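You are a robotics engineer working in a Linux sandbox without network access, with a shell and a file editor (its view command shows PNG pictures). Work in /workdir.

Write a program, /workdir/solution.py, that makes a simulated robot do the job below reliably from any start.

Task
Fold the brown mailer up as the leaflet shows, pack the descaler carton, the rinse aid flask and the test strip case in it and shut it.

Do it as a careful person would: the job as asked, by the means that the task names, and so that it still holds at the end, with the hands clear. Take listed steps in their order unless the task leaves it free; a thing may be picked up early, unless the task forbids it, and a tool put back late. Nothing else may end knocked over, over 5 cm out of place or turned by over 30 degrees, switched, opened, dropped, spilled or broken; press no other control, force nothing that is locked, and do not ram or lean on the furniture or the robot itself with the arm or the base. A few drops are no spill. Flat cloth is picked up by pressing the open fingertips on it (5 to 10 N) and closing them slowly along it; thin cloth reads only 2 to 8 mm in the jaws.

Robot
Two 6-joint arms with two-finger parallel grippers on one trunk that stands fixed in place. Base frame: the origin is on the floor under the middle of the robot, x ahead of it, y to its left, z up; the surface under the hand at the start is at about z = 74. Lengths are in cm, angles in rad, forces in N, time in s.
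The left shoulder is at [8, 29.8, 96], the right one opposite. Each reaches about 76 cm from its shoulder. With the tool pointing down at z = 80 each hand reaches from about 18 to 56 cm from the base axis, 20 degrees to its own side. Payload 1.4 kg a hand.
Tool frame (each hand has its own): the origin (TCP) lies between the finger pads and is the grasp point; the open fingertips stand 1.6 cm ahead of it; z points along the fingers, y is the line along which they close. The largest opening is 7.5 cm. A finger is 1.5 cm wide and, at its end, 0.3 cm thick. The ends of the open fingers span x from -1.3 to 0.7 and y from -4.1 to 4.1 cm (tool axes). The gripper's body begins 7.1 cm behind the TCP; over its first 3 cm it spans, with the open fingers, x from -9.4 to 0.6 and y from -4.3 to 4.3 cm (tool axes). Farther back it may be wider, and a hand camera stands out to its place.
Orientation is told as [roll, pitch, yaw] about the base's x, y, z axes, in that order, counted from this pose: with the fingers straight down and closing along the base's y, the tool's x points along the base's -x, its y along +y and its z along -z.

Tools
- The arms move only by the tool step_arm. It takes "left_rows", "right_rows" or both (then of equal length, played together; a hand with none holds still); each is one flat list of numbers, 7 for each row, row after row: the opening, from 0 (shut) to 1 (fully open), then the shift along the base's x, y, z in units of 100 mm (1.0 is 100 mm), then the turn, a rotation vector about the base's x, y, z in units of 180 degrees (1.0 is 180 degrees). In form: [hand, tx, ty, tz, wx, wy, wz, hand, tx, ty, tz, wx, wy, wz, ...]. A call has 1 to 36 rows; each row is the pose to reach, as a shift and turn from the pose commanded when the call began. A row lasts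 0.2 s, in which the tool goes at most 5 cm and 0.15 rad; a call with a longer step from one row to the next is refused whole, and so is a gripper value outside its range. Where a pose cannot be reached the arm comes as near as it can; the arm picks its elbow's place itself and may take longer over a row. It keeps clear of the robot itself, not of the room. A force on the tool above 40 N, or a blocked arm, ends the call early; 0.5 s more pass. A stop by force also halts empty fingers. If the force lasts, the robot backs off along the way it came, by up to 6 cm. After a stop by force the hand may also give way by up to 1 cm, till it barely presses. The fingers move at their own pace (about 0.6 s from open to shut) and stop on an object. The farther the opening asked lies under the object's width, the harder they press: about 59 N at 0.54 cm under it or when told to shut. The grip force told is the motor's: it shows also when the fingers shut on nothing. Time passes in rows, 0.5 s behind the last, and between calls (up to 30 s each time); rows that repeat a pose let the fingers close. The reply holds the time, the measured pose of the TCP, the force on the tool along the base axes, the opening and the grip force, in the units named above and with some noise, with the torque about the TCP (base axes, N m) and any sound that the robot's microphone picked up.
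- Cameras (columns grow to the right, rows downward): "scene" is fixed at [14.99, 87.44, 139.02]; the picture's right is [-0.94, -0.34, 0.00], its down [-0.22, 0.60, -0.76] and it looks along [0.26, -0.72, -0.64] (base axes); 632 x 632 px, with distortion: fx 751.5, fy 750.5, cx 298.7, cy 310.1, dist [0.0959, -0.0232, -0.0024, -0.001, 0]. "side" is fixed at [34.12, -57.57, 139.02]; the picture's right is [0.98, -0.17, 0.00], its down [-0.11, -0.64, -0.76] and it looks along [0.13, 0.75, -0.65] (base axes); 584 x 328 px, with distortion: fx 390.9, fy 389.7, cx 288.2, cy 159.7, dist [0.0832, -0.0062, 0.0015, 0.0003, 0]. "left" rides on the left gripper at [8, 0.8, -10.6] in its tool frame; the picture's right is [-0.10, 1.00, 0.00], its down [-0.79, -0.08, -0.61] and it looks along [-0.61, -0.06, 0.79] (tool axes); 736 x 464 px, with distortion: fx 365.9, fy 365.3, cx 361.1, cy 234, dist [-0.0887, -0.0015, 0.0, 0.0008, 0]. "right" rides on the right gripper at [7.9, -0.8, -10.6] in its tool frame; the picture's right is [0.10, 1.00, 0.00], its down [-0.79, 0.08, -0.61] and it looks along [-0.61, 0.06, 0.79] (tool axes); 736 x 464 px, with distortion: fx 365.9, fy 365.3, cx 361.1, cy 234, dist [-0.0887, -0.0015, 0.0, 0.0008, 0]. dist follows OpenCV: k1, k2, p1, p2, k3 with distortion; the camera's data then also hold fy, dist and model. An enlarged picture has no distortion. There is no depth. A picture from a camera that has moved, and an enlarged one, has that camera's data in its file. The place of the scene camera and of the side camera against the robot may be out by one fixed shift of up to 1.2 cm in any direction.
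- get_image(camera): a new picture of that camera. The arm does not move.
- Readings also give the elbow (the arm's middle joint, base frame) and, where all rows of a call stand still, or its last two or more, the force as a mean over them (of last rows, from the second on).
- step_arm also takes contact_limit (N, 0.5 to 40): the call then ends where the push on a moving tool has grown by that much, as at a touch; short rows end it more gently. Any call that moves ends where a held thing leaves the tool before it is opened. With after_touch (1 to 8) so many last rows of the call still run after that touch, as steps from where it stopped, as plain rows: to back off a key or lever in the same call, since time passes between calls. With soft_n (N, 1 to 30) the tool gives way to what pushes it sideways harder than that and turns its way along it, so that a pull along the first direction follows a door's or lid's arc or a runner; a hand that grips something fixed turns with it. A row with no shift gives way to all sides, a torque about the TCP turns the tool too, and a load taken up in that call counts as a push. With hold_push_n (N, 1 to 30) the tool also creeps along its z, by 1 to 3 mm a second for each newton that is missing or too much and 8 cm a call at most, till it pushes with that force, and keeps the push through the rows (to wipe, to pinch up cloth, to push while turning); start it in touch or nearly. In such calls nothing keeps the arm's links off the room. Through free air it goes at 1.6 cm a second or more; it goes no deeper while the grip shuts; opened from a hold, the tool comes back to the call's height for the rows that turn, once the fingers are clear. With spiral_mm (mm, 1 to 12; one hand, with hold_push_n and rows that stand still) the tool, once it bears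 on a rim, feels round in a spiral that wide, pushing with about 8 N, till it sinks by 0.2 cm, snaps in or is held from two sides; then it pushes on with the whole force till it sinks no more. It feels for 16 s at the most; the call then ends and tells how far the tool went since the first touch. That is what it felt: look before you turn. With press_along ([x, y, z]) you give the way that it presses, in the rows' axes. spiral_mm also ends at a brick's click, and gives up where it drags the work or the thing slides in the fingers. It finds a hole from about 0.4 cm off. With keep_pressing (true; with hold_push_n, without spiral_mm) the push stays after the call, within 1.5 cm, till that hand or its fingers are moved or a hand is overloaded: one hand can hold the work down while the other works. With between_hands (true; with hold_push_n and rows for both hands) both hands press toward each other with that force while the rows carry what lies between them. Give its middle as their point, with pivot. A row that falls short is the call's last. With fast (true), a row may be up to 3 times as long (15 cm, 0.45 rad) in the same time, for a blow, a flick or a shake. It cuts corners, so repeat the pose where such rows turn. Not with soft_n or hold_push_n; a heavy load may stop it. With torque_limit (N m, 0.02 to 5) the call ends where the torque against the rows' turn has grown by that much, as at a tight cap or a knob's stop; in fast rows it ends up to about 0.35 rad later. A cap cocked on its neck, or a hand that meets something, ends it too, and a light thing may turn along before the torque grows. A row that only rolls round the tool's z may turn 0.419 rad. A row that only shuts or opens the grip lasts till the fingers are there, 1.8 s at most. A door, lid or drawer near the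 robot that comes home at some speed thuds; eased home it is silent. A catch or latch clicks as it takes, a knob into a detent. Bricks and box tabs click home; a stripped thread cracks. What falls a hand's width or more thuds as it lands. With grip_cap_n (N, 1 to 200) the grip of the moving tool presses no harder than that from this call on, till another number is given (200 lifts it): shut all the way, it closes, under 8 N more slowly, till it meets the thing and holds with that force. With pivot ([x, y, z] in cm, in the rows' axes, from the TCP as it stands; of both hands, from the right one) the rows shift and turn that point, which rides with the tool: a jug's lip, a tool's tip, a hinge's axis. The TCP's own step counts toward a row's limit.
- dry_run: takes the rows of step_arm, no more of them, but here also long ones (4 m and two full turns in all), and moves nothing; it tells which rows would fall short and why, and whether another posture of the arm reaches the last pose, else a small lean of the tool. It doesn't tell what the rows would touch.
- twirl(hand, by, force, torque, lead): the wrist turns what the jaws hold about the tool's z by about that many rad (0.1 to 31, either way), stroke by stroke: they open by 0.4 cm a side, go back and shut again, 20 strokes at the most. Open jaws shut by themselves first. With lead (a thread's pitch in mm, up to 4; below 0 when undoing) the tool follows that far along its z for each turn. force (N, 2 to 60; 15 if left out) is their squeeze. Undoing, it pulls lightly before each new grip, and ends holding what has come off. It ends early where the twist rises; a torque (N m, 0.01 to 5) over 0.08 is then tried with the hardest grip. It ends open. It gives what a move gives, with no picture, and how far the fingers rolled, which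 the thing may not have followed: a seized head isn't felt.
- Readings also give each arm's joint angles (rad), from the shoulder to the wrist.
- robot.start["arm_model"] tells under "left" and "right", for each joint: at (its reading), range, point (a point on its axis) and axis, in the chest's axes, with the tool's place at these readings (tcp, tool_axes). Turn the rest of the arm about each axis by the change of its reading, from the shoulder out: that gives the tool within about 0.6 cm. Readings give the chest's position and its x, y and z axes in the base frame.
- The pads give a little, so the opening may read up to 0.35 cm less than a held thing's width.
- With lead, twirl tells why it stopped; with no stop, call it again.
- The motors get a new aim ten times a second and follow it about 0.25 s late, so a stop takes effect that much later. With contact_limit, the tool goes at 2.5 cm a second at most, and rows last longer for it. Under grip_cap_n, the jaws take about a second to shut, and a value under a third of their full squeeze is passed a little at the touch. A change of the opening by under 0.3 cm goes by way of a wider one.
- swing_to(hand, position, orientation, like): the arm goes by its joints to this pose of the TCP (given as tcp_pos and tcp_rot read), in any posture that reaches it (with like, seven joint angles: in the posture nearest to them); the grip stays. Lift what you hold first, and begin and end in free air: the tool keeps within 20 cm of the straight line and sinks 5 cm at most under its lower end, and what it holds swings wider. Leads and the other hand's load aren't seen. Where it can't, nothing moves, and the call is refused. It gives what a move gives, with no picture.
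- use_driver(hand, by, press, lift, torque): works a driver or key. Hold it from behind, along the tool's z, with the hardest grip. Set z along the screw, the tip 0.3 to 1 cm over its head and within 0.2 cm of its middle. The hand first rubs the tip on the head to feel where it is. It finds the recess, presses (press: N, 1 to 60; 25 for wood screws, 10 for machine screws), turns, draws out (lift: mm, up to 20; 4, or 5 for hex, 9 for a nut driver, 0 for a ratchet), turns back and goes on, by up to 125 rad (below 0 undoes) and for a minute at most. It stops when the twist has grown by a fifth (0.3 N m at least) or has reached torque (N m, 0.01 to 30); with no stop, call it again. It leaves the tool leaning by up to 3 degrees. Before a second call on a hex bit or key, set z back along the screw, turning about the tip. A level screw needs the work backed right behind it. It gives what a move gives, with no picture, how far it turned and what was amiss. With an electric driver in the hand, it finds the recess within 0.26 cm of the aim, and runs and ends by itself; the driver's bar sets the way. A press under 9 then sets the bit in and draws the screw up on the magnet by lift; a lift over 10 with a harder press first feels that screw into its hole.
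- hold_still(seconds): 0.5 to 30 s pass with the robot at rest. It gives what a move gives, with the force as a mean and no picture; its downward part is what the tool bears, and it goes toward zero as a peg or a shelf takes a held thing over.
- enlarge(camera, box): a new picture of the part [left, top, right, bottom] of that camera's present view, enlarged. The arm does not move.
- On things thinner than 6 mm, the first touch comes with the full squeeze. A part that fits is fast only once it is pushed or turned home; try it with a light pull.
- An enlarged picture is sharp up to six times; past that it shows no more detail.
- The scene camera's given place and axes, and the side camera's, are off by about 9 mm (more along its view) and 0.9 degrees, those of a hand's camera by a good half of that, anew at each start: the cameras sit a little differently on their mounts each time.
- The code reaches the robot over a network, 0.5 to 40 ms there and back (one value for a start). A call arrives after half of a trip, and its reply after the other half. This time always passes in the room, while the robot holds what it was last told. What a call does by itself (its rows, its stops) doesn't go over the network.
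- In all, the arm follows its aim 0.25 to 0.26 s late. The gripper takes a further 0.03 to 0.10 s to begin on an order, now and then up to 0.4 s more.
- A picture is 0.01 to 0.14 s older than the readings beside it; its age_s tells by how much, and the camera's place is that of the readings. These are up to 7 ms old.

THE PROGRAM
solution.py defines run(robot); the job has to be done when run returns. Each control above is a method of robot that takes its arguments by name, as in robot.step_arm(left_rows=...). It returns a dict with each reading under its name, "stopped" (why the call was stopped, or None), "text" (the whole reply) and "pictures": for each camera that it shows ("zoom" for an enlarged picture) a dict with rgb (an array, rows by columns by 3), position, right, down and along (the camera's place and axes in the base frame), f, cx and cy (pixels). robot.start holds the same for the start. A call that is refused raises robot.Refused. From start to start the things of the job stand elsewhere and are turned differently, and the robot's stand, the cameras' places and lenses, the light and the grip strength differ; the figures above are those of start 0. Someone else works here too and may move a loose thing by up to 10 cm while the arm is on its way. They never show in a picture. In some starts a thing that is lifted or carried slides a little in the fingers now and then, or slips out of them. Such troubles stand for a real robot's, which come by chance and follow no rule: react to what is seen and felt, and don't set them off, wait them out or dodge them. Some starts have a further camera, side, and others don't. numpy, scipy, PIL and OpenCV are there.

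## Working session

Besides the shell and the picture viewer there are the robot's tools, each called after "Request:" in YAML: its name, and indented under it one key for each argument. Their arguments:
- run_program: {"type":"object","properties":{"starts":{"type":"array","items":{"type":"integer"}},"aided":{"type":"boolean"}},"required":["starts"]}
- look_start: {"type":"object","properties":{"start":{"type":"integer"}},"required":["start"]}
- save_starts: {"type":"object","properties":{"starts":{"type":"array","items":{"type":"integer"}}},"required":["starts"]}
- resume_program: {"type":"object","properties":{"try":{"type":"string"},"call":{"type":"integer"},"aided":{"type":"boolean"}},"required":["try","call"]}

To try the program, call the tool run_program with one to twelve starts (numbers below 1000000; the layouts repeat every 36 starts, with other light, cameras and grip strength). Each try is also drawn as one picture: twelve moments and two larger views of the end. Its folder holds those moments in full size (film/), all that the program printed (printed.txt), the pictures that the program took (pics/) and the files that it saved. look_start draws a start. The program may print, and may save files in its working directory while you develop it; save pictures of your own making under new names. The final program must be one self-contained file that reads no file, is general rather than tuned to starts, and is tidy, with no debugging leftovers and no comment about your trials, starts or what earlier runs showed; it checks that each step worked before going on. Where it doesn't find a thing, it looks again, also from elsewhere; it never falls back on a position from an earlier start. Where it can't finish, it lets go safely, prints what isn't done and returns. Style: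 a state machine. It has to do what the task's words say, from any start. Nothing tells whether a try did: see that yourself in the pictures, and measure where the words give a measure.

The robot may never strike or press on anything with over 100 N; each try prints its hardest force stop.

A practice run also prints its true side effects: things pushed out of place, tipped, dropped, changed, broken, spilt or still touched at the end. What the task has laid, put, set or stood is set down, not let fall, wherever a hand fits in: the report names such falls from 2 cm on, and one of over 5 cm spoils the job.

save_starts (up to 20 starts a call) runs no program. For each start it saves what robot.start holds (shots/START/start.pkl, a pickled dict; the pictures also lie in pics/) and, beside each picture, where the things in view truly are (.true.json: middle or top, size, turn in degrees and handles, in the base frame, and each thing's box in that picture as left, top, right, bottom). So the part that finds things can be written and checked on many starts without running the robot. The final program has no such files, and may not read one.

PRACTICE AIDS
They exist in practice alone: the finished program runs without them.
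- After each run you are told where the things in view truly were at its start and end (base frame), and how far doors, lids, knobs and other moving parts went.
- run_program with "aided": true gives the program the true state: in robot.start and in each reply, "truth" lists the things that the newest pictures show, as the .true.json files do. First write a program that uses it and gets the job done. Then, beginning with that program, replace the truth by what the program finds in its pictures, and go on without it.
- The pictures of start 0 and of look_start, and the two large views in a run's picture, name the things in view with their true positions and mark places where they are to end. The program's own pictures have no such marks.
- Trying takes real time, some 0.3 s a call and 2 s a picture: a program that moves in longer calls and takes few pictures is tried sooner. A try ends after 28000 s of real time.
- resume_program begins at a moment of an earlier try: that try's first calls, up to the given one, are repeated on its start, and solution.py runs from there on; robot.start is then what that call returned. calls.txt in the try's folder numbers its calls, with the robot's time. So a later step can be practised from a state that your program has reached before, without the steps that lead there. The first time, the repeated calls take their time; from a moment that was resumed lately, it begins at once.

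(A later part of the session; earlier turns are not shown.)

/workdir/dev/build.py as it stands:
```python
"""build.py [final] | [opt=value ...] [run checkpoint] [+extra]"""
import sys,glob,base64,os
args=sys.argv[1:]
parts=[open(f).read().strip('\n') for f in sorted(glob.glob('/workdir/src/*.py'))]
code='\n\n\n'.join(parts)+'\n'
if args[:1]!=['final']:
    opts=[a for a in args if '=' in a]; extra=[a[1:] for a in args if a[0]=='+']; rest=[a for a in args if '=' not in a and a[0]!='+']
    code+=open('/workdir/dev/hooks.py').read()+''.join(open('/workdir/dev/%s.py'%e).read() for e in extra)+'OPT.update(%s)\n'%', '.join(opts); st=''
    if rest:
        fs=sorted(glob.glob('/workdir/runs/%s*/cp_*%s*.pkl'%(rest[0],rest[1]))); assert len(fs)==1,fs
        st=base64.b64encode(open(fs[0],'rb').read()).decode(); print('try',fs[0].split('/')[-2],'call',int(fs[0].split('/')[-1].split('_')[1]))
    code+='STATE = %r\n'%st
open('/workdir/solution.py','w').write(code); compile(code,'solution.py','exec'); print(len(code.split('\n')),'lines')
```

```bash
cd /workdir && cat src/h_crew.py src/e_arm.py
```

```text
# ---------------------------------------------------------- moving and looking

LOOKOUTS = ((30, 24, 100), (28, 34, 99), (25, 44, 98), (22, 52, 100))


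def locate(views, guess, shapes, reach, doubted=()):
    """The fit of the mailer to the views.

    `shapes` are the crease angles that it may have by now, `reach` is how far it may
    have slid, and the `doubted` creases may stand at any angle.
    """
    def fitted(mailer, slide, loose):
        creases = np.where(np.abs(mailer.angles) > 1, 2.5, 0.3)
        creases[[INDEX[name] for name in loose]] = 10
        return Fit(views, mailer, vec(1, 1, 3) * slide, creases, [0.05, 0.05, 0.05, 0.12, 0.12, 0.12])

    loose = sorted({name for shape in shapes for name in shape})
    fit = fitted(guess, reach, loose)
    fit.align([0, 1, 2], vec(0.4, 0.4, 1.5) * reach, 3 + int(np.log2(reach)))
    fit.refine()
    if shapes:
        placed = fit.mailer()
        chosen = max((placed.folded(shape) for shape in shapes), key=lambda mailer: fitted(mailer, 1, ()).full_score(0 * fit.change))
        fit = fitted(chosen, 1, loose)
        fit.refine((8, 6, 4, 3, 3))
    if doubted:
        fit = fitted(fit.mailer(), 1, doubted)
        for name in doubted:
            fit.scan(name, np.arange(-16, 112, 8))
        fit = fitted(fit.mailer(), 1, loose)
        fit.refine((8, 6, 4, 3, 3))
    return fit


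class Crew(Arms):
    """Takes the hands round the mailer and keeps track of it."""

    def __init__(self, robot):
        super().__init__(robot)
        self.mailer = None
        self.shapes, self.views = [], []
        self.releases = {}

    def body(self, hand):
        return balls(hand, self.pose(hand), self.joints(hand))

    def clearances(self, hand, pose, other):
        q = joints_for(hand, pose)
        if joint_room(q) < -0.02:
            return np.full(6, -99.0)
        body = balls(hand, pose, q)
        load = [(*(pose.place + pose.axes @ vec(x, 0, 1)), 3) for x in (-2.5, 2.5) if hand == self.laden]
        return vec(self.mailer.room(np.vstack([body, *load])), gap(body, other) - 2.8, platform_room(body) - 0.3,
                   table_room(body) - 2, pose.place[2] - TABLE - 4.5, 60 - (body[:, 0] + body[:, 3]).max())

    def route(self, hand, goal):
        """A path through free air to the goal, or None."""
        start, other = self.goal(hand), self.body(OTHER[hand])
        if joint_room(joints_for(hand, goal)) < 0:
            return None
        needed = np.minimum(1.5, np.minimum(*(self.clearances(hand, pose, other) for pose in (start, goal))) - 0.3)
        needed[1] = max(needed[1], 0)
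        home = Pose(vec(32, -26 * SIGN[hand], 99), DOWN, goal.width)
        for via, height in product(([], [home]), (0, 84, 88, 93, 98, 104)):
            first, last = (pose.raised(max(0, height - pose.place[2])) for pose in (start, goal))
            stops = [stop for stop in (start, first, *via, last, goal) if joint_room(joints_for(hand, stop)) > -0.02]
            path = [pose for a, b in zip(stops, stops[1:]) if norm(a.place - b.place) > 0.01 for pose in joint_path(hand, a, b)]
            if all((self.clearances(hand, pose, other) >= needed).all() for pose in path):
                return path or [goal]
        return None

    def reach(self, hand, goal):
        path = self.route(hand, goal)
        if path is None and OTHER[hand] not in self.releases:
            self.park(OTHER[hand], LOOKOUTS[2:])
            path = self.route(hand, goal)
        if path is None:
            raise Setback(f'the {hand} hand finds no way')
        self.play({hand: path}, step=4.4, swing=7.7, hold=1, free=True)

    def park(self, hand, places=LOOKOUTS, avoid=None):
        """Takes a hand to a place from which it sees the mailer, clear of some balls."""
        middle = self.mailer.frame.points((0, 5, 0))
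        for (x, y, z), part in product(places, (0, 0.25, 0.5, 1)):
            ahead = vec(x + 22, -y * SIGN[hand], TABLE)
            pose = gazing(vec(x, -y * SIGN[hand], z), middle + (ahead - middle) * part)
            if ease(hand, [pose])[0] > 0 and (avoid is None or gap(balls(hand, pose), avoid) > 6):
                if norm(self.goal(hand).place - pose.place) < 1 and norm(turn_of(self.goal(hand).axes @ pose.axes.T)) < 15:
                    return
                path = self.route(hand, pose)
                if path:
                    self.play({hand: path}, step=4.4, swing=7.7, hold=1, free=True)
                    return

    def park_both(self):
        for hand in sorted(HANDS, key=lambda hand: self.goal(hand).place[2], reverse=True):
            self.park(hand)

    def look(self, cameras, reach=1.0, doubted=()):
        """Brings the mailer's pose and creases up to date; returns whether it was seen clearly."""
        self.views, fits = [self.view(camera) for camera in cameras], []
        for each in (reach, 3 * reach, 9 * reach):
            fit = locate(self.views, self.mailer, self.shapes, each, doubted)
            fits.append((fit.share(), fit.mailer()))
            if fits[-1][0] > 0.72:
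                break
        share, mailer = max(fits, key=lambda fit: fit[0] - 0.05 * (fit is not fits[0]))
        if share > 0.6:
            self.mailer, self.shapes = mailer, []
        return share > 0.6

    def expect(self, changes, *others):
        """Notes the crease angles that a step should leave, and those that it may leave if it fails."""
        self.mailer = self.mailer.folded(changes)
        self.shapes = [changes, *others] * bool(others)

    def do(self, hand, path, **manner):
        self.play({hand: self.mailer.frame.poses(path)}, **manner)

    def follow(self, hand, path):
        """Takes a loaded hand along a path, allowing at each pose for what it is off."""
        for pose in path:
            self.do(hand, [pose], step=1)
            self.trim(hand, 0.5)

    def go_over(self, hand, move, frame):
        if OTHER[hand] not in self.releases:
            swept = np.vstack([balls(hand, pose) for pose in frame.poses(key_poses(move)) if joints_for(hand, pose) is not None])
            if gap(self.body(OTHER[hand]), swept) < 6:
                self.park(OTHER[hand], avoid=swept)
        self.reach(hand, frame.pose(move['over'][0]))

    def begin(self, hand, move):
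        """Takes the hand over the place of a move, looks once more and goes down."""
        planned = self.mailer.frame
        self.go_over(hand, move, planned)
        if not (self.look([hand]) or OTHER[hand] in self.releases or self.look([OTHER[hand]])):
            raise Setback('the mailer is not seen clearly')
        if not self.mailer.frame.near(planned, 2.5, 7):
            raise Setback('the mailer lies elsewhere now')
        self.releases[hand] = self.mailer.frame.poses(move['over'][::-1])
        self.do(hand, move['over'] + move['down'], hold=1, free=True)
        self.settle(hand)

    def hold(self, hand, move):
        """Sets a hand to hold the mailer till it is told to let go."""
        self.begin(hand, move)
        self.releases[hand] = self.mailer.frame.poses(move['leave'])
        if 'shut' in move:
            self.shut_on(hand, move['shut'])
        self.do(hand, move['press'], step=0.4 if 'shut' not in move else 1)

    def shut_on(self, hand, path):
        self.do(hand, path, hold=3)
        if self.width(hand) < 0.08:
            raise Setback(f'the {hand} hand has missed the card')

    def back_off(self, hand):
        """Opens the jaws a little, and takes them off whatever they touch and above the mailer."""
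        self.releases.pop(hand)
        self.arm[hand].cap, self.arm[hand].bias = FULL_GRIP, np.zeros(6)
        pose = self.pose(hand).opened(min(FULL_WIDTH, self.width(hand) + 2))
        path = [pose, pose, pose.drawn(3)] + [pose.drawn(5).raised(up) for up in (4, 8, 12) if pose.place[2] + up < 94]
        self.play({hand: list(takewhile(lambda pose: joint_room(joints_for(hand, pose)) > -0.02, path))}, step=1.5)

    def let_go(self, hand, path=None):
        """Takes the hand off the mailer, along this path or the one that was kept for it."""
        kept = self.releases.pop(hand)
        self.arm[hand].cap, self.arm[hand].bias = FULL_GRIP, np.zeros(6)
        self.play({hand: self.mailer.frame.poses(path) if path else kept}, step=1.5)
# ---------------------------------------------------------------------- arms

FRICTION = vec(0.25, 1.3, 0.9, 0.9, 0.6, 0.6) * DEG
NEAR_ENOUGH = vec(0.06, 0.08, 0.08, 0.15, 0.15, 0.4) * DEG
LARGEST_BIAS = vec(2, 2, 2, 5, 5, 3) * DEG
FULL_GRIP = 200


def rows_between(start, end, step, swing):
    """The number of rows in which no row moves more than `step`, turns more than `swing` or adds over 4 N."""
    needs = (norm(end.place - start.place) / step, norm(turn_of(end.axes @ start.axes.T)) / swing,
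             norm(end.force - start.force) / 4)
    return max(1, int(np.ceil(max(needs) - 1e-6)))


def subdivided(starts, paths, step, swing):
    """The hands' paths, cut into rows that are played together."""
    rows, last = {hand: [] for hand in paths}, dict(starts)
    for poses in zip(*paths.values()):
        count = max(rows_between(last[hand], pose, step, swing) for hand, pose in zip(paths, poses))
        for hand, pose in zip(paths, poses):
            rows[hand] += [last[hand].toward(pose, (i + 1) / count) for i in range(count)]
            last[hand] = pose
    return rows


class Arm:
    """Turns the poses that a hand is to take into orders that allow for its soft, rubbing joints."""

    def __init__(self, hand):
        self.hand = hand
        self.goal = self.told = None
        self.cap = self.told_cap = FULL_GRIP
        self.lag = np.array([-FRICTION, FRICTION])
        self.heading, self.bias = np.zeros(6), np.zeros(6)

    def order(self, offsets):
        q = joints_for(self.hand, self.goal)
        q = q + joint_torques(self.hand, q, self.goal) / STIFFNESS + self.bias - offsets
        q += self.lag.mean(0) + (self.lag[1] - self.lag[0]) / 2 * self.heading
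        return pose_at(self.hand, np.clip(q, LOWER + 0.003, UPPER - 0.003), self.goal.width)

    def advance(self, pose, offsets):
        moved = joints_for(self.hand, pose) - joints_for(self.hand, self.goal)
        self.heading = np.clip(self.heading + np.clip(moved / (0.15 * DEG), -1, 1), -1, 1)
        self.goal = pose
        return self.order(offsets)

    def learn(self, before, after):
        """Notes how far each joint trails its order; `before` and `after` are readings around a free move."""
        trail = joints_for(self.hand, self.told) - after
        for j in np.flatnonzero((np.abs(self.heading) > 0.99) & (np.abs(trail) < 2.5 * DEG)):
            side, sign = int(self.heading[j] > 0), self.heading[j]
            if (after[j] - before[j]) * sign > 0.1 * DEG or (trail[j] - self.lag[side, j]) * sign > 0:
                self.lag[side, j] += 0.6 * (trail[j] - self.lag[side, j])


class Arms:
    """Both arms and the cameras, in true coordinates."""

    def __init__(self, robot):
        self.robot = robot
        self.reading = robot.start
        self.calibration = Calibration()
        self.arm = {hand: Arm(hand) for hand in HANDS}
        self.clicks, self.laden = 0, None

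    def read_joints(self, hand):
        return np.delete(self.reading[hand + '_joint angles'], 2)

    def joints(self, hand):
        return self.read_joints(hand) + self.calibration.offsets[hand]

    def width(self, hand):
        return self.reading[hand + '_gripper_width']

    def pose(self, hand):
        return pose_at(hand, self.joints(hand), self.width(hand))

    def goal(self, hand):
        return self.arm[hand].goal

    def error(self, hand):
        return self.goal(hand).place - self.pose(hand).place

    def call(self, control, **arguments):
        try:
            self.reading = getattr(self.robot, control)(**arguments)
        except self.robot.Refused as refusal:
            raise Setback(f'a call was refused: {refusal}') from refusal
        self.clicks += self.reading['text'].count('click')

    def wait(self, seconds):
        self.call('hold_still', seconds=seconds)

    def restart(self, hand, width):
        """Orders the arm to the pose that it reads, so that its order is known again, and makes that its goal."""
        arm, place, turned = self.arm[hand], self.reading[hand + '_tcp_pos'], self.reading[hand + '_tcp_rot']
        arm.told = Pose(place, Rotation.from_euler('xyz', turned).as_matrix() @ DOWN, min(width, FULL_WIDTH))
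        self.relax(hand)
        self.call('swing_to', hand=hand, position=list(place), orientation=list(turned),
                  like=list(self.reading[hand + '_joint angles']))

    def relax(self, hand):
        """Makes the pose that the hand is in its goal, without load."""
        arm = self.arm[hand]
        arm.goal = pose_at(hand, np.clip(self.joints(hand), LOWER + 0.01, UPPER - 0.01), arm.told.width)
        arm.heading, arm.bias = np.zeros(6), np.zeros(6)

    def play(self, paths, step=2.5, swing=6.0, hold=0, free=False):
        """Moves the hands along their paths; `hold` repeats the last row and `free` says that nothing is touched."""
        rows = subdivided({hand: self.goal(hand) for hand in paths}, paths, step, swing)
        if any(joint_room(joints_for(hand, pose)) < -0.03 for hand in rows for pose in rows[hand]):
            raise Setback('a pose is out of reach')
        before = {hand: self.read_joints(hand) for hand in rows}
        for hand, poses in rows.items():
            rows[hand] = [self.arm[hand].advance(pose, self.calibration.offsets[hand]) for pose in poses]
            rows[hand] += rows[hand][-1:] * hold
        self.send(rows)
        for hand in rows if free else ():
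            self.arm[hand].learn(before[hand], self.read_joints(hand))

    def send(self, rows):
        """Sends orders, and takes them up again where a call ends only because something left the fingers."""
        while any(rows.values()):
            rows = subdivided({hand: self.arm[hand].told for hand in rows}, rows, 4.8, 8.3)
            arguments = {'grip_cap_n': arm.cap for arm in map(self.arm.get, rows) if arm.cap != arm.told_cap}
            for hand, poses in rows.items():
                told = self.arm[hand].told
                arguments[hand + '_rows'] = [float(value) for pose in poses[:36] for value in (
                    min(1.0, max(0.0, pose.width / FULL_WIDTH)), *((pose.place - told.place) / 10),
                    *(turn_of(pose.axes @ told.axes.T) / 180))]
            self.call('step_arm', **arguments)
            for hand, poses in rows.items():
                self.arm[hand].told, self.arm[hand].told_cap = poses[:36][-1], self.arm[hand].cap
            done = self.after_stop(rows) if self.reading['stopped'] or 'out of reach' in self.reading['text'] else 36
            rows = {hand: poses[done:] for hand, poses in rows.items()}

    def after_stop(self, rows):
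        """A stop voids both arms' orders.  Returns the number of rows that need not be sent again."""
        stopped, slip = self.reading['stopped'], re.search(r'stopped in row (\d+).*left the tool', self.reading['text'])
        if not slip or self.laden:
            for hand in HANDS if stopped else rows:
                self.restart(hand, self.arm[hand].told.width if hand not in rows else self.width(hand))
            raise Setback('an arm was stopped' if stopped else 'an arm fell short')
        done = int(slip.group(1)) - 1
        for hand, arm in self.arm.items():
            kept = arm.told, arm.goal, arm.heading, arm.bias
            self.restart(hand, rows[hand][done].width if hand in rows else arm.told.width)
            order, arm.goal, arm.heading, arm.bias = kept
            if hand not in rows and norm(arm.goal.force) > 0:
                self.send({hand: [order]})
        return done

    def settle(self, hand, tolerance=0.15):
        """Brings a free hand to its goal against the joints' friction."""
        arm = self.arm[hand]
        for _ in range(4):
            if norm(self.error(hand)) < tolerance:
                break
            before = self.read_joints(hand)
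            off = joints_for(hand, arm.goal) - self.joints(hand)
            arm.heading = np.where(np.abs(off) > NEAR_ENOUGH, np.sign(off), arm.heading / 2)
            self.send({hand: [arm.order(self.calibration.offsets[hand])] * 2})
            arm.learn(before, self.read_joints(hand))

    def trim(self, hand, gain):
        """Allows in later orders for a part of what a loaded hand is off its goal."""
        arm = self.arm[hand]
        off = joints_for(hand, arm.goal) - self.joints(hand)
        arm.bias = np.clip(arm.bias + gain * off, -LARGEST_BIAS, LARGEST_BIAS)

    def view(self, camera):
        """A camera's picture with its true pose and the robot masked."""
        view = View(self.robot.get_image(camera=camera)['pictures'][camera])
        if camera in HANDS:
            view.hand, view.joints = camera, self.read_joints(camera)
            view.place, view.axes = self.calibration.camera(camera, view.joints)
        view.mask_robot(camera, {hand: self.pose(hand) for hand in HANDS}, {hand: self.joints(hand) for hand in HANDS}, 4)
        return view
```

```bash
cd /workdir && cat src/f_moves.py
```

```text
# --------------------------------------------------------------------- moves
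# A move is a dict of named paths in the mailer's frame.  It begins with 'over', a
# pose in free air from which the hand looks once more, and ends with 'leave'.
# k is +1 for the right side and -1 for the left.

# For each flap that is lifted from the table: a point on its crease, the way to its
# free edge, its length and the crease's stiffness in N m per rad.
FLAPS = {
    'front': (vec(0, -HALF_DEPTH, 0), -Y, WALL, 0.38),
    'right wing': (vec(8.72, 18.3, 0), X, 6.0, 0.19),
    'left wing': (vec(-8.72, 18.3, 0), -X, 6.0, 0.19),
    'right inner': (vec(17.41, 0, 0), X, 6.89, 0.2),
    'left inner': (vec(-17.41, 0, 0), -X, 6.89, 0.2),
}
SIDE_LEAN = 22
PROPPED = 87
LOWEST_SLOPE = 27
PINCHED_AT = 68
TUCKED_IN = 156
CRANK_HOLD = (-5.5, -2.4)


def key_poses(move):
    return [path[i] for path in move.values() for i in sorted({0, len(path) // 2, len(path) - 1})]


def crease_moment(stiffness, angle):
    return stiffness * (0.47 * angle + 5) * DEG


def gazing(place, target):
    """The pose at a place from which the hand's camera has a clear view of a target."""
    axes = DOWN
    for _ in range(3):
        sight = target - (place + axes @ vec(8, 0, -10.6))
        axes = aim(sight, Z) @ turn(Y, 21)
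    return Pose(place, axes, FULL_WIDTH)


def holding(spot, tail, lean, width=FULL_WIDTH, push=25, brace=0 * X):
    """Fingertips pin a flat panel to the table; `brace` slants the push."""
    def at(up, force=0):
        return tips_at(vec(*spot, CARD + up), -Z, tail, width, force * (brace - Z), lean=lean)

    return {'over': [at(9)], 'down': [at(0.8)], 'press': [at(0, 3), at(0, 3), at(0, push)], 'leave': [at(0), at(1.5), at(10)]}


def prying(flap, along, tail, lean, top):
    """One fingertip pins a flap near its crease and the other scrapes up to its edge; then the hand tips it up."""
    hinge, outward, length, _ = FLAPS[flap]
    inset = max(length + 0.7 - FULL_WIDTH, -0.5)
    wide = length + 0.7 - inset
    pin = hinge + along * cross(Z, outward) + inset * outward + CARD * Z

    def at(angle, width, up=0.0, push=0, on_edge=0.0):
        force = push * (0.22 * sin(lean) * tail - Z)
        pose = tips_at(pin + up * Z, -way(outward, angle + 90), tail, width, force, -outward, lean)
        pose.torque += cross(0.07 * outward, -on_edge * Z)
        return pose

    def pinched(angle, on_edge):
        span = length - inset * cos(angle)
        return at(angle, span, 0, 21, on_edge).opened(span - 1)

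    return {'over': [at(-2, wide, 6)],
            'down': [at(-2, wide, 0.9)],
            'press': [at(-2, wide, 0, 3), at(-2.3, wide, 0, 21, 2)],
            'close': [pinched(-2.3, 2)],
            'lift': [pinched(angle, -angle / 20) for angle in np.linspace(0, top, 5)[1:]],
            'leave': [at(top, FULL_WIDTH, 0, 21), at(top, FULL_WIDTH, 0.3, 2), at(top - 4, FULL_WIDTH, 2),
                      at(top / 2, FULL_WIDTH, 6)]}


def wedging(flap, along, tail, lean, tilt, rest, top):
    """A finger goes under a flap's raised edge, lifts it and pushes it over to the angle `top`."""
    hinge, outward, length, stiffness = FLAPS[flap]
    shut = tilt > 22
    hinge = hinge + along * cross(Z, outward) + 0.3 * shut * outward
    radius, full, slope = length - 1.2, 0.0 if shut else FULL_WIDTH, 90 - tilt

    def on_face(angle, radius, width, force=(0, 0, 0)):
        point = hinge + radius * way(outward, angle) + CARD / 2 * (Z + way(outward, angle - 90) * min(1, angle / 60))
        return tips_at(point, -way(outward, slope), tail, width, force, outward, lean)

    def at(angle):
        push = crease_moment(stiffness, angle) * 100 / (length if angle < slope else radius)
        inward = np.interp(angle, (30, 70, 100, 140), (5.5, 3, 2.5, 1))
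        force = (push * way(outward, angle + 90) - inward * way(outward, angle)) * (angle > rest - 3)
        width = np.interp(angle, (20, 80), (full, 0.4 * full))
        if angle >= slope:
            return on_face(angle, radius, width, force)
        bite = np.interp(angle, (35, 70), (length * sin(10) - 0.3, 1.2))
        point = hinge + CARD / 2 * Z + length * way(outward, angle) - bite * way(outward, slope - 12 * shut)
        return tips_at(point, -way(outward, slope), tail, width, force, outward, lean)

    start = 10 if rest < 22 else rest
    beside = on_face(0, length + 1, full).raised(0.25 if tilt > 4 else 0.45) if rest < 22 else at(start).shifted(1.5 * outward)
    return {'over': [beside.raised(6)],
            'down': [beside],
            'meet': [at(start).loaded(), at(start)],
            'fold': [at(angle) for angle in np.linspace(start, top, int((top - start) / 11) + 2)[1:]],
            'back': [at(angle) for angle in np.linspace(top, 98, 4)[1:]] + [at(88).loaded()],
            'leave': [at(88).drawn(6.5).opened(4.5)]}


def gripping(point, fingers, tail, lean, width=4.0):
    """The jaws come down on either side of a standing panel and shut on it."""
    grip = tips_at(point, fingers, tail, lean=lean)
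    return {'over': [grip.drawn(6.5).opened(width)], 'down': [grip.opened(width)], 'shut': [grip],
            'leave': [grip, grip.opened(3), grip.opened(3), grip.drawn(6.5).opened(3)]}


def flap_gripping(mailer, flap, along, angle, end, lean):
    """The jaws near the edge of a standing flap, as if it stood at this angle; the tail points to one end of its crease."""
    hinge, outward, length, _ = FLAPS[flap]
    local, i, across = mailer.moved(Frame(0, 0, 0)), INDEX[flap], cross(Z, outward)
    point = local.origins[i] + local.axes[i] @ (hinge + along * across + (length - 2.4) * outward) - TABLE * Z
    axes = local.folded({flap: angle}).axes[i]
    return gripping(point, -axes @ outward, axes @ across * end, lean)


def cranking(lean):
    """The hand carries the level lid up and forward by its right wing, which folds the back wall."""
    stem = way(X, 95)
    move = gripping(vec(8.72, 16.3, CARD / 2) + 2.0 * stem, -stem, Y, lean, 4.5)
    lid_crease = vec(0, HALF_DEPTH + WALL, CARD / 2)

    def at(wall, lid, down, effort):
        top = vec(0, HALF_DEPTH, CARD / 2) + WALL * way(Y, wall)
        pose = move['shut'][0].turned(turn(X, lid), lid_crease, top - lid_crease)
        force = 9.0 * effort * way(Y, wall + 90) - down * way(Y, wall)
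        about_holder = (CRANK_HOLD[0] - 8.72) / 100 * force[1]
        return pose.loaded(force, at=top + 8.72 * X, torque=vec(-0.29 * effort, 0, about_holder))

    last = at(86, 4, 0, 0)
    move.update(
        fold=[at(*stage) for stage in ((15, 0, 0, 0.3), (30, 0, 0, 0.48), (50, 0, 0, 0.7), (70, 0, 2, 0.9), (90, 0, 4, 1),
                                       (110, 3, 5, 1.05), (125, 6, 5, 1.1), (136, 9, 4, 1.12), (145, 11, 3, 1.17))],
        back=[at(*stage) for stage in ((132, 10, 3, 0.75), (118, 8, 2, 0.5), (104, 6, 1, 0.3), (88, 4, 0, 0.1))],
        leave=[last.opened(3.75), last.opened(3.75), last.drawn(7).opened(3.75)])
    return move


def ear_pose(k, j, wall, ear, lean, width=0.0, radius=3.4, height=4.6, facing=None):
    """The jaws astride an ear from above; j is +1 for the back wall and -1 for the front."""
    def along(wall, ear):
        return k * X * cos(ear) + way(j * Y, wall + 90) * sin(ear)

    point = vec(k * 9.49, j * HALF_DEPTH, CARD / 2) + radius * along(wall, ear) + height * way(j * Y, wall)
    upright = max(wall, 84)
    return tips_at(point, -way(j * Y, upright), -j * along(upright, ear if facing is None else facing), width, lean=lean)


def ear_twisting(k, j, wall, rest):
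    """The hand grips an ear from above and turns it well past square."""
    top, lean, start = (149, 30, max(rest, 0)) if j > 0 else (155, 0, max(rest, 22))

    def at(ear, effort):
        return ear_pose(k, j, 89, ear, lean).loaded(torque=j * k * -effort * crease_moment(0.128, ear) * way(j * Y, 89))

    first = ear_pose(k, j, wall, rest, lean, 3.4, 3.2, facing=start).shifted(0.2 * (j < 0) * (rest < 22) * -Y)
    free = ear_pose(k, j, 89, 92, lean, 1.9)
    return {'over': [first.raised(7)],
            'down': [first],
            'shut': [ear_pose(k, j, max(wall, 82), start + 8, lean, width) for width in (2.25, 0)],
            'fold': [at(ear, 1) for ear in np.linspace(start + 20, top, 12)],
            'back': [at(ear, (ear - 90) / 70) for ear in np.linspace(top, 92, 6)[1:]],
            'leave': [free, free, free.raised(7)]}


def propping(k, wall, ear):
    """The hand holds a back ear so that the back wall stands upright."""
    def at(wall, ear, width):
        return ear_pose(k, 1, wall, ear, SIDE_LEAN, width, height=4.4)

    free = at(PROPPED, 90, 2.25)
    return {'over': [at(wall, ear, 3).raised(7)], 'down': [at(wall, ear, 3)], 'shut': [at(wall, ear, 0)],
            'press': [at(PROPPED, 90, 0), at(PROPPED, 90, 0).loaded(-14 * Z)],
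            'leave': [at(PROPPED, 90, 0), free, free, free.raised(8)]}


def wall_gripping(k, y, height, lean, push):
    """The hand grips a finished side wall and presses it to the table."""
    move = gripping(vec(k * 9.48, y, height), -Z, Y, lean, 3.0)
    grip = move['shut'][0]
    move['press'] = [grip.loaded(-push * Z, at=vec(k * 9.48, y, height))]
    return move


def fork(k, x, z, tilt, width, inward=0, down=0):
    """The tip of the outer finger at (x, z), with the hand tilted outward, bearing on the side wall's top."""
    pose = tips_at(vec(k * x, -0.4, z), -way(k * X, 90 - tilt), Y, width, jaw=k * X, lean=SIDE_LEAN)
    return pose.loaded(vec(-k * inward, 0, -down), at=vec(k * 9.4, -0.4, 7))


def side_rolling(k, outer, bend):
    """The fingers lift a side wall by its edge, push it upright, sweep its inner half in over the ears and press its top down.

    `outer` is the angle of the outer wall and `bend` that between it and the inner wall.
    """
    outward = k * X

    def edge(outer, bend):
        return (vec(k * 10.12, -0.4, CARD / 2) + WALL * way(outward, outer) + 0.68 * way(outward, outer + bend / 2)
                + 6.89 * way(outward, outer + bend) + CARD / 2 * way(outward, outer + bend - 90))

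    def lifting(outer, more, preload):
        force = 1.0 * way(outward, outer + bend + more + 90) - preload * way(outward, outer + (bend + more) / 2)
        bite = np.interp(bend, (12, 40), (0.9, 1.8)) * way(outward, max(70, outer + bend + more))
        return tips_at(edge(outer, bend + more) - bite, -way(outward, 58), Y, 0, force, lean=SIDE_LEAN)

    def leading(x, z, inward=0, down=0):
        return fork(k, x + 3 * cos(45), z - 3 * sin(45), 45, 3, inward, down)

    if outer > 16:
        start = meet = leading(max(18, k * edge(outer, bend)[0] + 1.5), 6.5)
        lift = []
    else:
        meet = lifting(0, 0, 2.5)
        start = meet.shifted(1.4 * outward - 0.1 * Z)
        lift = [lifting(*stage) for stage in ((4, 12, 2), (12, 19, 1), (22, 22, 0.7), (33, 23, 0.5), (46, 22, 0.5))]
    return {'over': [start.raised(6)],
            'down': [start],
            'meet': [meet],
            'sweep': lift + [leading(*stage) for stage in (
                (18, 7), (15, 7.3, 1.5), (12, 8.7, 2), (9.3, 8.8, 3, 0.5), (8.5, 8.4, 5, 4), (7.9, 7.9, 4, 6))],
            'bend': [fork(k, 10, z, 45, 3, 2, down) for z, down in ((5, 8), (4.2, 10))],
            'press': [fork(k, 10, z, 45, 3, 2, down) for z, down in ((3.5, 14), (3.4, 17))],
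            'upright': [fork(k, 10, 3.6, 24, 3.2, 1, 2), fork(k, 10.6, 2.8, -8, 3.2)],
            'leave': [fork(k, 11, 2.4, 0, 2.8), fork(k, 11, 9.5, 0, 2.8)]}


def side_locking(k, push):
    """The jaws shut on a rolled side wall and slide down it till its tabs snap into the slots."""
    def at(x, z, down=0, width=0.0):
        return fork(k, x, z, -8, 1.6, 0, down).opened(width)

    return {'shut': [at(10.6, 2.8, 4)], 'loosen': [at(10.6, 2.6, 7)], 'slide': [at(10.7, 1.7, push)],
            'open': [at(10.7, 1.7, 0, width) for width in np.linspace(0.6, 2.3, 9)]}


def side_seating(k):
    """Shut fingertips press a side wall's top home."""
    def at(z, push=0):
        return tips_at(vec(k * 9.3, -0.4, z), -Z, Y, 0, -push * Z, lean=SIDE_LEAN)

    return {'over': [at(10)], 'down': [at(8.2)], 'press': [at(7.5, 3), at(7.3, 17)], 'leave': [at(7.3), at(12)]}


def item_grip(name, end, lean, skew=0, along=0):
    """In an item's own frame, the jaws across it; the gripper's long side points to the given end."""
    size = ITEMS[name][0]
    grip = tips_at(vec(-end * (along + lean / 25), 0, size[2] - 1.25), -Z, turn(Z, skew) @ X * end, lean=max(lean, 0))
    grip = grip.turned(turn(grip.axes[:, 1], -min(lean, 0)), grip.place + 1.3 * grip.axes[:, 2])
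    wide = grip.opened(FULL_WIDTH)
    return {'over': [wide.raised(7)], 'near': [wide.raised(2.2)], 'down': [wide], 'shut': [grip]}


def dragging(name, toward, slope, distance):
    """In an item's own frame, two fingertips reach behind it and pull it in the given direction."""
    behind = np.abs(toward) @ ITEMS[name][0] / 2 + 1.9
    hook = tips_at(-behind * toward + 0.6 * Z, -way(toward, slope), Z, 3.0)
    pulled = hook.shifted(distance * toward)
    return {'over': [hook.shifted(2 * toward + 6 * Z)], 'near': [hook.raised(3)], 'down': [hook],
            'pull': [hook.toward(pulled, 0.5), pulled], 'leave': [pulled.shifted(-toward + Z), pulled.raised(7)]}


def lid_point(wall, lid, tuck=0, radius=0, out=0):
    """A point on the tuck flap, or with a radius below 0 on the lid; `lid` is the lid's angle to the table."""
    hinge = vec(0, HALF_DEPTH, CARD / 2) + WALL * way(Y, wall)
    return hinge + LID_DEPTH * way(Y, lid) + radius * way(Y, lid + tuck) + out * way(Y, lid + tuck - 90)


def tuck_creasing(wall, rest, tuck_rest, lean):
    """The jaws take the tuck flap by its free edge and bend it well past square."""
    def at(lid, tuck, width=0.0, effort=0.0):
        pose = tips_at(lid_point(wall, lid, tuck, 3.7), -way(Y, max(LOWEST_SLOPE, lid + tuck)), X, width, lean=lean)
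        return pose.loaded(-0.6 * effort * way(Y, lid + 90), at=lid_point(wall, lid), torque=0.2 * effort * X)

    first, last = at(rest, tuck_rest, 5), at(max(rest, 17), 64, 3)
    before = first.shifted(4.5 * way(Y, rest + tuck_rest))
    return {'over': [before.raised(4)],
            'down': [before, first],
            'shut': [at(rest + 3, max(tuck_rest, 10), 2.5), at(rest + 5, max(tuck_rest, 17))],
            'fold': [at(*stage) for stage in ((16, 45, 0, 0.7), (21, 67, 0, 0.9), (24, 90, 0, 1), (26, 113, 0, 1.1))],
            'back': [at(22, 88, 0, 0.5), last.opened(0)],
            'leave': [last, last, last.drawn(6)]}


def corner_pinching(wall, rest, tuck_rest, lean):
    """One fingertip bends the tuck flap in till it meets the wings and the other closes on the lid behind it.

    Held so, the lid is swung till the flap is inside the front wall.
    """
    def at(lid, tuck, spare, effort, out=CARD / 2):
        slope = max(LOWEST_SLOPE, lid + tuck / 2 - 90)
        point, back, outside = lid_point(wall, lid, tuck, 4.6, out), way(Y, slope - 90), way(Y, lid - 90)
        span = (lid_point(wall, lid, out=CARD / 2) - point) @ outside / max(0.05, back @ outside)
        pose = tips_at(point, -way(Y, slope), X, min(FULL_WIDTH, span + spare), jaw=-back, lean=lean)
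        return pose.loaded(effort * lid_push(wall, lid, point), at=point)

    def swung(lid):
        pose = pinch.turned(turn(X, lid - top), lid_point(wall, 0, radius=-LID_DEPTH))
        tips = pose.place + 1.6 * pose.axes[:, 2]
        return pose.loaded(lid_push(wall, lid, tips), at=tips)

    top = max(PINCHED_AT, rest + 25)
    first, pinch = at(rest, tuck_rest, 1, 0, 1.0), at(top, 115, 0, 1).opened(1)
    return {'over': [first.drawn(5)],
            'down': [first],
            'fold': [at(rest + (top - rest) * part, tuck_rest + (112 - tuck_rest) * more, 0.4, more)
                     for part, more in ((0.3, 0.2), (0.58, 0.48), (0.82, 0.76), (1, 1))],
            'shut': [pinch],
            'swing': [swung(lid) for lid in np.linspace(top, TUCKED_IN, int((TUCKED_IN - top) / 15) + 2)[1:]],
            'leave': lid_pressing(wall, TUCKED_IN, 5, lean)['press']}


def lid_push(wall, lid, point):
    """A force at a point that bends the lid's crease and holds the box down."""
    lever = (point - lid_point(wall, 0, radius=-LID_DEPTH)) * (0, 1, 1)
    moment, inward = (np.interp(lid, (70, 110, TUCKED_IN), values) for values in ((11, 13, 16), (4, 3.5, 0.5)))
    return (moment * cross(X, lever) / norm(lever) - inward * lever) / norm(lever)


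def lid_pressing(wall, rest, pinch, lean):
    """From a pinch of this width, the finger on the tuck flap lifts off and the one on the lid presses it home."""
    def at(lid, slope, width, push, out=CARD / 2):
        point = lid_point(wall, lid, 0, -0.93 * pinch, out)
        return tips_at(point, -way(Y, slope), X, width, -push * Z, Y, lean)

    return {'over': [at(rest, 90, FULL_WIDTH, 0, 6)],
            'down': [at(rest, 90, FULL_WIDTH, 0, 1)],
            'lift': [at(rest + 1, 112, pinch + 0.6, 2.5), at(rest + 2, 100, pinch + 1, 2.5), at(rest + 5, 90, pinch + 2.5, 3)],
            'press': [at(171, 90, FULL_WIDTH, 5), at(180, 90, FULL_WIDTH, 8), at(181, 90, FULL_WIDTH, 11)],
            'leave': [at(180, 90, FULL_WIDTH, 0, out) for out in (0.3, 2, 8)]}
```

```bash
cd /workdir && cat src/g_plan.py && python3 dev/build.py && wc -l solution.py
```

```text
# ------------------------------------------------------------------ planning

Choice = namedtuple('Choice', 'score hand move swept')
HAND_GAP = 3.5
LIFTED = 5.5
HANDLES = ('front', 'right wing', 'left wing')
BUILDING_PLACE = Frame(39.5, 0, -90)
SHUTTING_PLACE = Frame(37.5, 5, -10)


def ranked(options, frame, mailer, skip=()):
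    """Of options (hand, move, cost) in a frame, those that the arms can do, best first."""
    choices = []
    for hand, move, cost in options:
        score, swept = ease(hand, frame.poses(key_poses(move)))
        if score > 0:
            choices.append(Choice(score - cost - max(0, 0.5 - mailer.room(swept, skip)) / 2, hand, move, swept))
    return sorted(choices, key=lambda choice: -choice.score)


def best(choices, what):
    if not choices:
        raise Setback(f'no hand can {what}')
    return choices[0]


def paired(workers, holders, frame, across=0 * X):
    """The best pair of a working and a holding hand that keep clear of each other, in a list.

    A holder does best where it is not set off from the worker in the direction `across`.
    """
    top, found = -np.inf, []
    for hand in HANDS:
        others = [holder for holder in holders if holder.hand != hand]
        bodies = np.array([balls(other.hand, frame.pose(other.move['press'][0])) for other in others]).reshape(-1, 4)
        merits = vec(*(other.score for other in others))
        places = vec(*(other.move['press'][0].place @ across for other in others))
        for worker in (worker for worker in workers if worker.hand == hand and others):
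            scores = np.minimum(worker.score, merits) + 0.2 * (worker.score + merits)
            if scores.max() <= top:
                break
            apart = (cdist(bodies[:, :3], worker.swept[:, :3]) - worker.swept[:, 3]).min(1) - bodies[:, 3]
            room = apart.reshape(len(others), -1).min(1)
            scores -= np.abs(places - worker.move['down'][0].place @ across) / 25 + np.maximum(0, 6 - room) / 5
            scores[room < HAND_GAP] = -np.inf
            if scores.max() > top:
                top, found = scores.max(), [(worker, others[scores.argmax()])]
    return found


def plan_sightings(hand, target, count=6):
    """Poses from which a hand's camera sees the table round a target, as unlike one another as may be."""
    ahead = (target - arm_base(hand)) * (1, 1, 0)
    distance, ahead = norm(ahead), ahead / norm(ahead)
    target = target - np.clip(distance - 40, 0, 14) * ahead
    poses = [gazing(target - back * turn(Z, swing) @ ahead + up * Z, target)
             for swing, back, up in product((-85, -45, 0, 45, 85), (7, 14, 21, 28), (20, 26))]
    poses = [pose for pose in poses if ease(hand, [pose])[0] > 0.5]
    joints, chosen = np.array([joints_for(hand, pose) for pose in poses]), [0]
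    while len(chosen) < min(count, len(poses)):
        chosen.append(cdist(joints, joints[chosen]).min(1).argmax())
    return [poses[i] for i in sorted(chosen, key=lambda i: joints[i, 5])]


def flap_approaches(flap):
    """The hands, the places along a flap and the sides for the gripper's tail from which it may be worked."""
    across = cross(Z, FLAPS[flap][1])
    return product(HANDS, (-7, -3.5, 3.5, 7) if flap == 'front' else (0,), (across, -across))


def plan_prying(mailer, flap):
    options = ((hand, prying(flap, along, tail, lean, top), abs(lean) / 60 + (30 - top) / 12)
               for hand, along, tail in flap_approaches(flap) for lean, top in product((-14, 0, 12, 22, 30), (26, 30)))
    return best(ranked(options, mailer.frame, mailer, [flap]), 'lift the ' + flap)


def plan_holding(mailer, hands, spots, width=FULL_WIDTH, push=25):
    options = ((hand, holding(spot, turn(Z, angle) @ X, lean, width, push), abs(lean) / 200)
               for hand, spot, angle, lean in product(hands, spots, range(0, 360, 45), (-20, 0, 15, 24, 32)))
    return ranked(options, mailer.frame, mailer)


def plan_wedging(mailer, flap):
    """A hand that folds the front wall or a wing, and one that holds the panel next to it."""
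    outward = FLAPS[flap][1]
    if flap == 'front':
        top, push, spots = 150, 25, product((-7, -3.5, 0, 3.5, 7), (-1, 1))
    else:
        top, push, spots = 168, 18, product(vec(-3, -5.5, -7.8) * outward[0], (14.5, 17.5, 20))
    options = ((hand, wedging(flap, along, tail, lean, tilt, mailer[flap], top),
                abs(lean) / 100 + max(0, 20 - tilt + 12 * (tilt > 22)) / 50)
               for hand, along, tail in flap_approaches(flap) for lean, tilt in product((-15, 0, 15, 28), (0, 10, 20, 25, 32)))
    workers = ranked(options, mailer.frame, mailer, [name for name in NAMES if flap in name])
    holders = plan_holding(mailer, sorted({OTHER[worker.hand] for worker in workers}), spots, push=push)
    return best(paired(workers, holders, mailer.frame, cross(Z, outward)), 'fold the ' + flap)


def first_flap(mailer):
    """The flap that is best folded where the blank lies, to serve as its handle."""
    def merit(flap):
        try:
            choices = plan_prying(mailer, flap), *plan_wedging(mailer.folded({flap: 10}), flap)
        except Setback:
            return -9
        return min(choice.score for choice in choices) + 0.4 * (flap == 'front')

    if mailer['front'] > LIFTED or merit('front') > 0.65:
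        return 'front'
    return next((flap for flap in HANDLES if mailer[flap] > LIFTED), None) or max(HANDLES, key=merit)


def plan_cranking(mailer):
    workers = ranked((('right', cranking(lean), abs(lean - 20) / 80) for lean in (8, 16, 24, 32)),
                     mailer.frame, mailer, ['right wing', 'lid'])
    holders = ranked((('left', holding(CRANK_HOLD, turn(Z, angle) @ X, 30, 0.6, 29, 0.13 * Y), 0) for angle in (5, 15)),
                     mailer.frame, mailer.folded({'back': 135, 'lid': -126}))
    return best(paired(workers, holders, mailer.frame), 'fold the back wall')


def carrying_frames(mailer, goal, far):
    """The frames on the mailer's way to a goal, bent toward the robot where it would reach beyond x = far."""
    count = int(max(abs(wrap(goal.yaw - mailer.frame.yaw)) / 6, norm(goal.origin - mailer.frame.origin) / 1.5)) + 2
    frames = [mailer.frame.toward(goal, part) for part in np.linspace(0, 1, count)]
    reach = [np.vstack(mailer.moved(frame).outline())[:, 0].max() for frame in frames]
    far = max(far, reach[0], reach[-1])
    return [Frame(frame.origin[0] - max(0, x - far), frame.origin[1], frame.yaw) for frame, x in zip(frames, reach)]


def handles(mailer):
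    """The grips by which the mailer may be carried, each with its cost and the panels that it may touch."""
    if mailer['right outer'] > 80:
        for hand, side, lean in product(HANDS, HANDS, (0, 15, 30)):
            yield (hand, wall_gripping(SIGN[side], 0, 4.4, lean, 0), abs(lean - 15) / 60), [name for name in NAMES if side in name]
        return
    for flap in [flap for flap in HANDLES if mailer[flap] > 65]:
        ways = product((-4, 4), [mailer[flap]]) if flap == 'front' else product([0], (mailer[flap], 90))
        for hand, (along, angle), end, lean in product(HANDS, ways, (1, -1), (0, 15, 30, -15)):
            yield (hand, flap_gripping(mailer, flap, along, angle, end, lean), abs(lean) / 60 + 0.3 * (flap != 'front')), [flap, 'lid']


def plan_carrying(mailer, frames):
    """The grip that carries the mailer farthest along the frames, and those that it passes."""
    plans = []
    for option, skip in handles(mailer):
        passed = list(takewhile(bool, (ranked([option], frame, mailer.moved(frame), skip) for frame in frames)))
        if len(passed) > 1:
            swept = np.vstack([choices[0].swept for choices in passed[::3] + passed[-1:]])
            plans.append((Choice(min(choices[0].score for choices in passed), *option[:2], swept), frames[:len(passed)]))
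    return best(sorted(plans, key=lambda plan: -len(plan[1]) - 3 * plan[0].score), 'move the mailer')


def plan_lid(mailer, make, what):
    """The lean of the left hand at which a move on the lid goes best, and that move."""
    moves = {lean: make(mailer['back'], mailer.lid, mailer['tuck'], lean) for lean in (8, 16, 22, 28, 35)}
    options = [('left', move, abs(lean - 15) / 50) for lean, move in moves.items()]
    chosen = best(ranked(options, mailer.frame, mailer, NAMES), what).move
    return next((lean, move) for lean, move in moves.items() if move is chosen)


def cells(points):
    return (points[..., :2] - GRID[0, 0, :2]) / CELL


def room_map(shapes):
    """For each cell of the grid, the distance to the nearest of some convex shapes."""
    canvas = np.ones(GRID.shape[:2], np.uint8)
    for corners in shapes:
        cv2.fillConvexPoly(canvas, cv2.convexHull((cells(corners) * 8).astype(np.int32)), 0, shift=3)
    return np.minimum(cv2.distanceTransform(canvas, cv2.DIST_L2, 5) * CELL, 50)


def item_rim(name, frame):
    """Points round an item, with room for the flask's cap."""
    half = ITEMS[name][0] / 2 + 1.9 * X * name.endswith('flask')
    return frame.points(np.array(list(product((-1, -0.5, 0, 0.5, 1), (-1, 1), (0,)))) * half)


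class Table:
    """The part of the table that may be used, as a map of the distance from its border."""

    def __init__(self, views, shapes):
        corners = np.vstack(shapes)
        low, high = corners.min(0), corners.max(0)
        self.far = max(60, high[0])
        self.flat_place = Frame(np.clip(self.far - 29, 31.5, 38.5), 0, -90)
        votes = sum(bare_table(view, GRID.reshape(-1, 3)) for view in views).reshape(GRID.shape[:2])
        usable = ((votes > 0) | (room_map(shapes) < 2.5)).astype(np.uint8)
        usable = cv2.morphologyEx(usable, cv2.MORPH_CLOSE, np.ones((3, 3)))
        usable &= ((GRID >= (max(18, low[0] - 4), low[1] - 8, 0)) & (GRID <= (self.far, max(34, high[1] + 2), 99))).all(2)
        self.room = cv2.distanceTransform(usable, cv2.DIST_L2, 5) * CELL

    def room_while_flat(self, blank, flap):
        """For each cell, how far it lies outside what the blank and the hands will need if this flap is folded first."""
        carried = blank.folded({flap: 90})
        swept = [corners for frame in carrying_frames(carried, self.flat_place, self.far) for corners in carried.moved(frame).outline()]
        worked = blank.outline([flap]) + Mailer(self.flat_place).outline(['left wing', 'right wing'])
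        return np.minimum.reduce([room_map(swept) - 1.5, room_map(worked) - 4.2, room_while_building(carried)])


def room_while_building(mailer):
    """For each cell, how far it lies outside what the mailer and the hands need at the building place."""
    placed = mailer.moved(BUILDING_PLACE)
    worked = ['base'] + ['front'] * (mailer['front'] < 60) + [side + ' inner' for side in HANDS]
    return np.minimum(room_map(placed.outline()) - 1.5, room_map(placed.outline(worked)) - 4.2)


def in_the_way(name, frame, room):
    return lookup(room, cells(item_rim(name, frame))[None]).min() < 0


def plan_packing(name, frame, mailer, floor):
    """Grips on an item from which it can be laid in the box, each with its path from beside the box into it."""
    plans = []
    options = [(hand, item_grip(name, end, lean), abs(lean - 12) / 60) for hand, end, lean in product(HANDS, (1, -1), (10, 18, 27))]
    for choice in ranked(options, frame, mailer):
        grip, k = choice.move['shut'][0], SIGN[choice.hand]
        laid = grip.turned(turn(Z, 0 if grip.axes[0, 0] * k > 0 else 180), shift=vec(0, 0.5, floor))
        laying = {'beside': [laid.shifted(vec(k * 18, 0, 3.2 - floor))],
                  'over': [laid.shifted(vec(k * x, 0, 9 - floor)) for x in (17, 0)], 'down': [laid.raised(0.3)]}
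        plans += [(choice._replace(score=min(choice.score, end.score)), end)
                  for end in ranked([(choice.hand, laying, 0)], mailer.frame, mailer, NAMES)]
    return sorted(plans, key=lambda plan: -plan[0].score)


def free_spots(name, frame, room):
    """Frames at which the item lies where the map has room, nearest first."""
    centres = GRID[::3, ::3].reshape(-1, 3)
    spots = []
    for yaw in range(0, 180, 30):
        rims = centres[:, None] + item_rim(name, Frame(0, 0, yaw)) - TABLE * Z
        for centre, spare in zip(centres, lookup(room, cells(rims)).min(1)):
            if spare > 0:
                spots.append((norm(centre - frame.origin) - 3 * min(spare, 2), Frame(*centre[:2], yaw)))
    return [spot for _, spot in sorted(spots, key=lambda spot: spot[0])]


def plan_picking(name, frame, mailer):
    options = [(hand, item_grip(name, end, lean, skew, along), abs(lean) / 100 + abs(skew) / 40 + along / 4)
               for hand, end, lean, skew, along in product(HANDS, (1, -1), (-20, 0, 15, 30, 44), (0, 14, -14), (0, 1))]
    return ranked(options, frame, mailer)


def plan_shifting(name, frame, grips, table, room, others):
    """One of these grips, and a spot out of the way where the item can be set down; or None.

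    Spots from which it can be packed directly come first, and wide margins before narrow ones.
    """
    grips = sorted((grip for hand in HANDS for grip in [grip for grip in grips if grip.hand == hand][:4]), key=lambda grip: -grip.score)
    for slack, packable in ((0, True), (1.2, True), (0.6, False), (2.2, False)):
        free = np.minimum(np.minimum(room, room_map(others) - 4) + slack, table.room - 0.5)
        for spot, grip, flip in product(free_spots(name, frame, free)[:400], grips, (0, 180)):
            goal = Frame(*spot.origin[:2], spot.yaw + flip)
            if ease(grip.hand, goal.poses(key_poses(grip.move)))[0] > 0.3:
                if not packable or any(plan[0].score > 0.3 for plan in plan_packing(name, spot, Mailer(BUILDING_PLACE), CARD)):
                    return grip, goal
    return None


def plan_dragging(name, frame, mailer):
    """A pull that brings an item nearer to an arm."""
    options = []
    for hand, aside, slope in product(HANDS, (0, 20, -20, 40, -40), (48, 55, 65)):
        inward = (arm_base(hand) - frame.origin) * (1, 1, 0)
        toward = frame.axes.T @ turn(Z, aside) @ inward / norm(inward)
        distance = np.clip(norm(inward) - 44, 5, 16)
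        passed = frame.points(np.outer(np.linspace(0, distance, 4), toward))
        blocked = max(0, 5 - mailer.distances(passed).min())
        options.append((hand, dragging(name, toward, slope, distance), abs(aside) / 80 + blocked / 3 + norm(inward) / 30))
    return best(ranked(options, frame, mailer), 'reach the ' + name)
2636 lines
2635 solution.py
```

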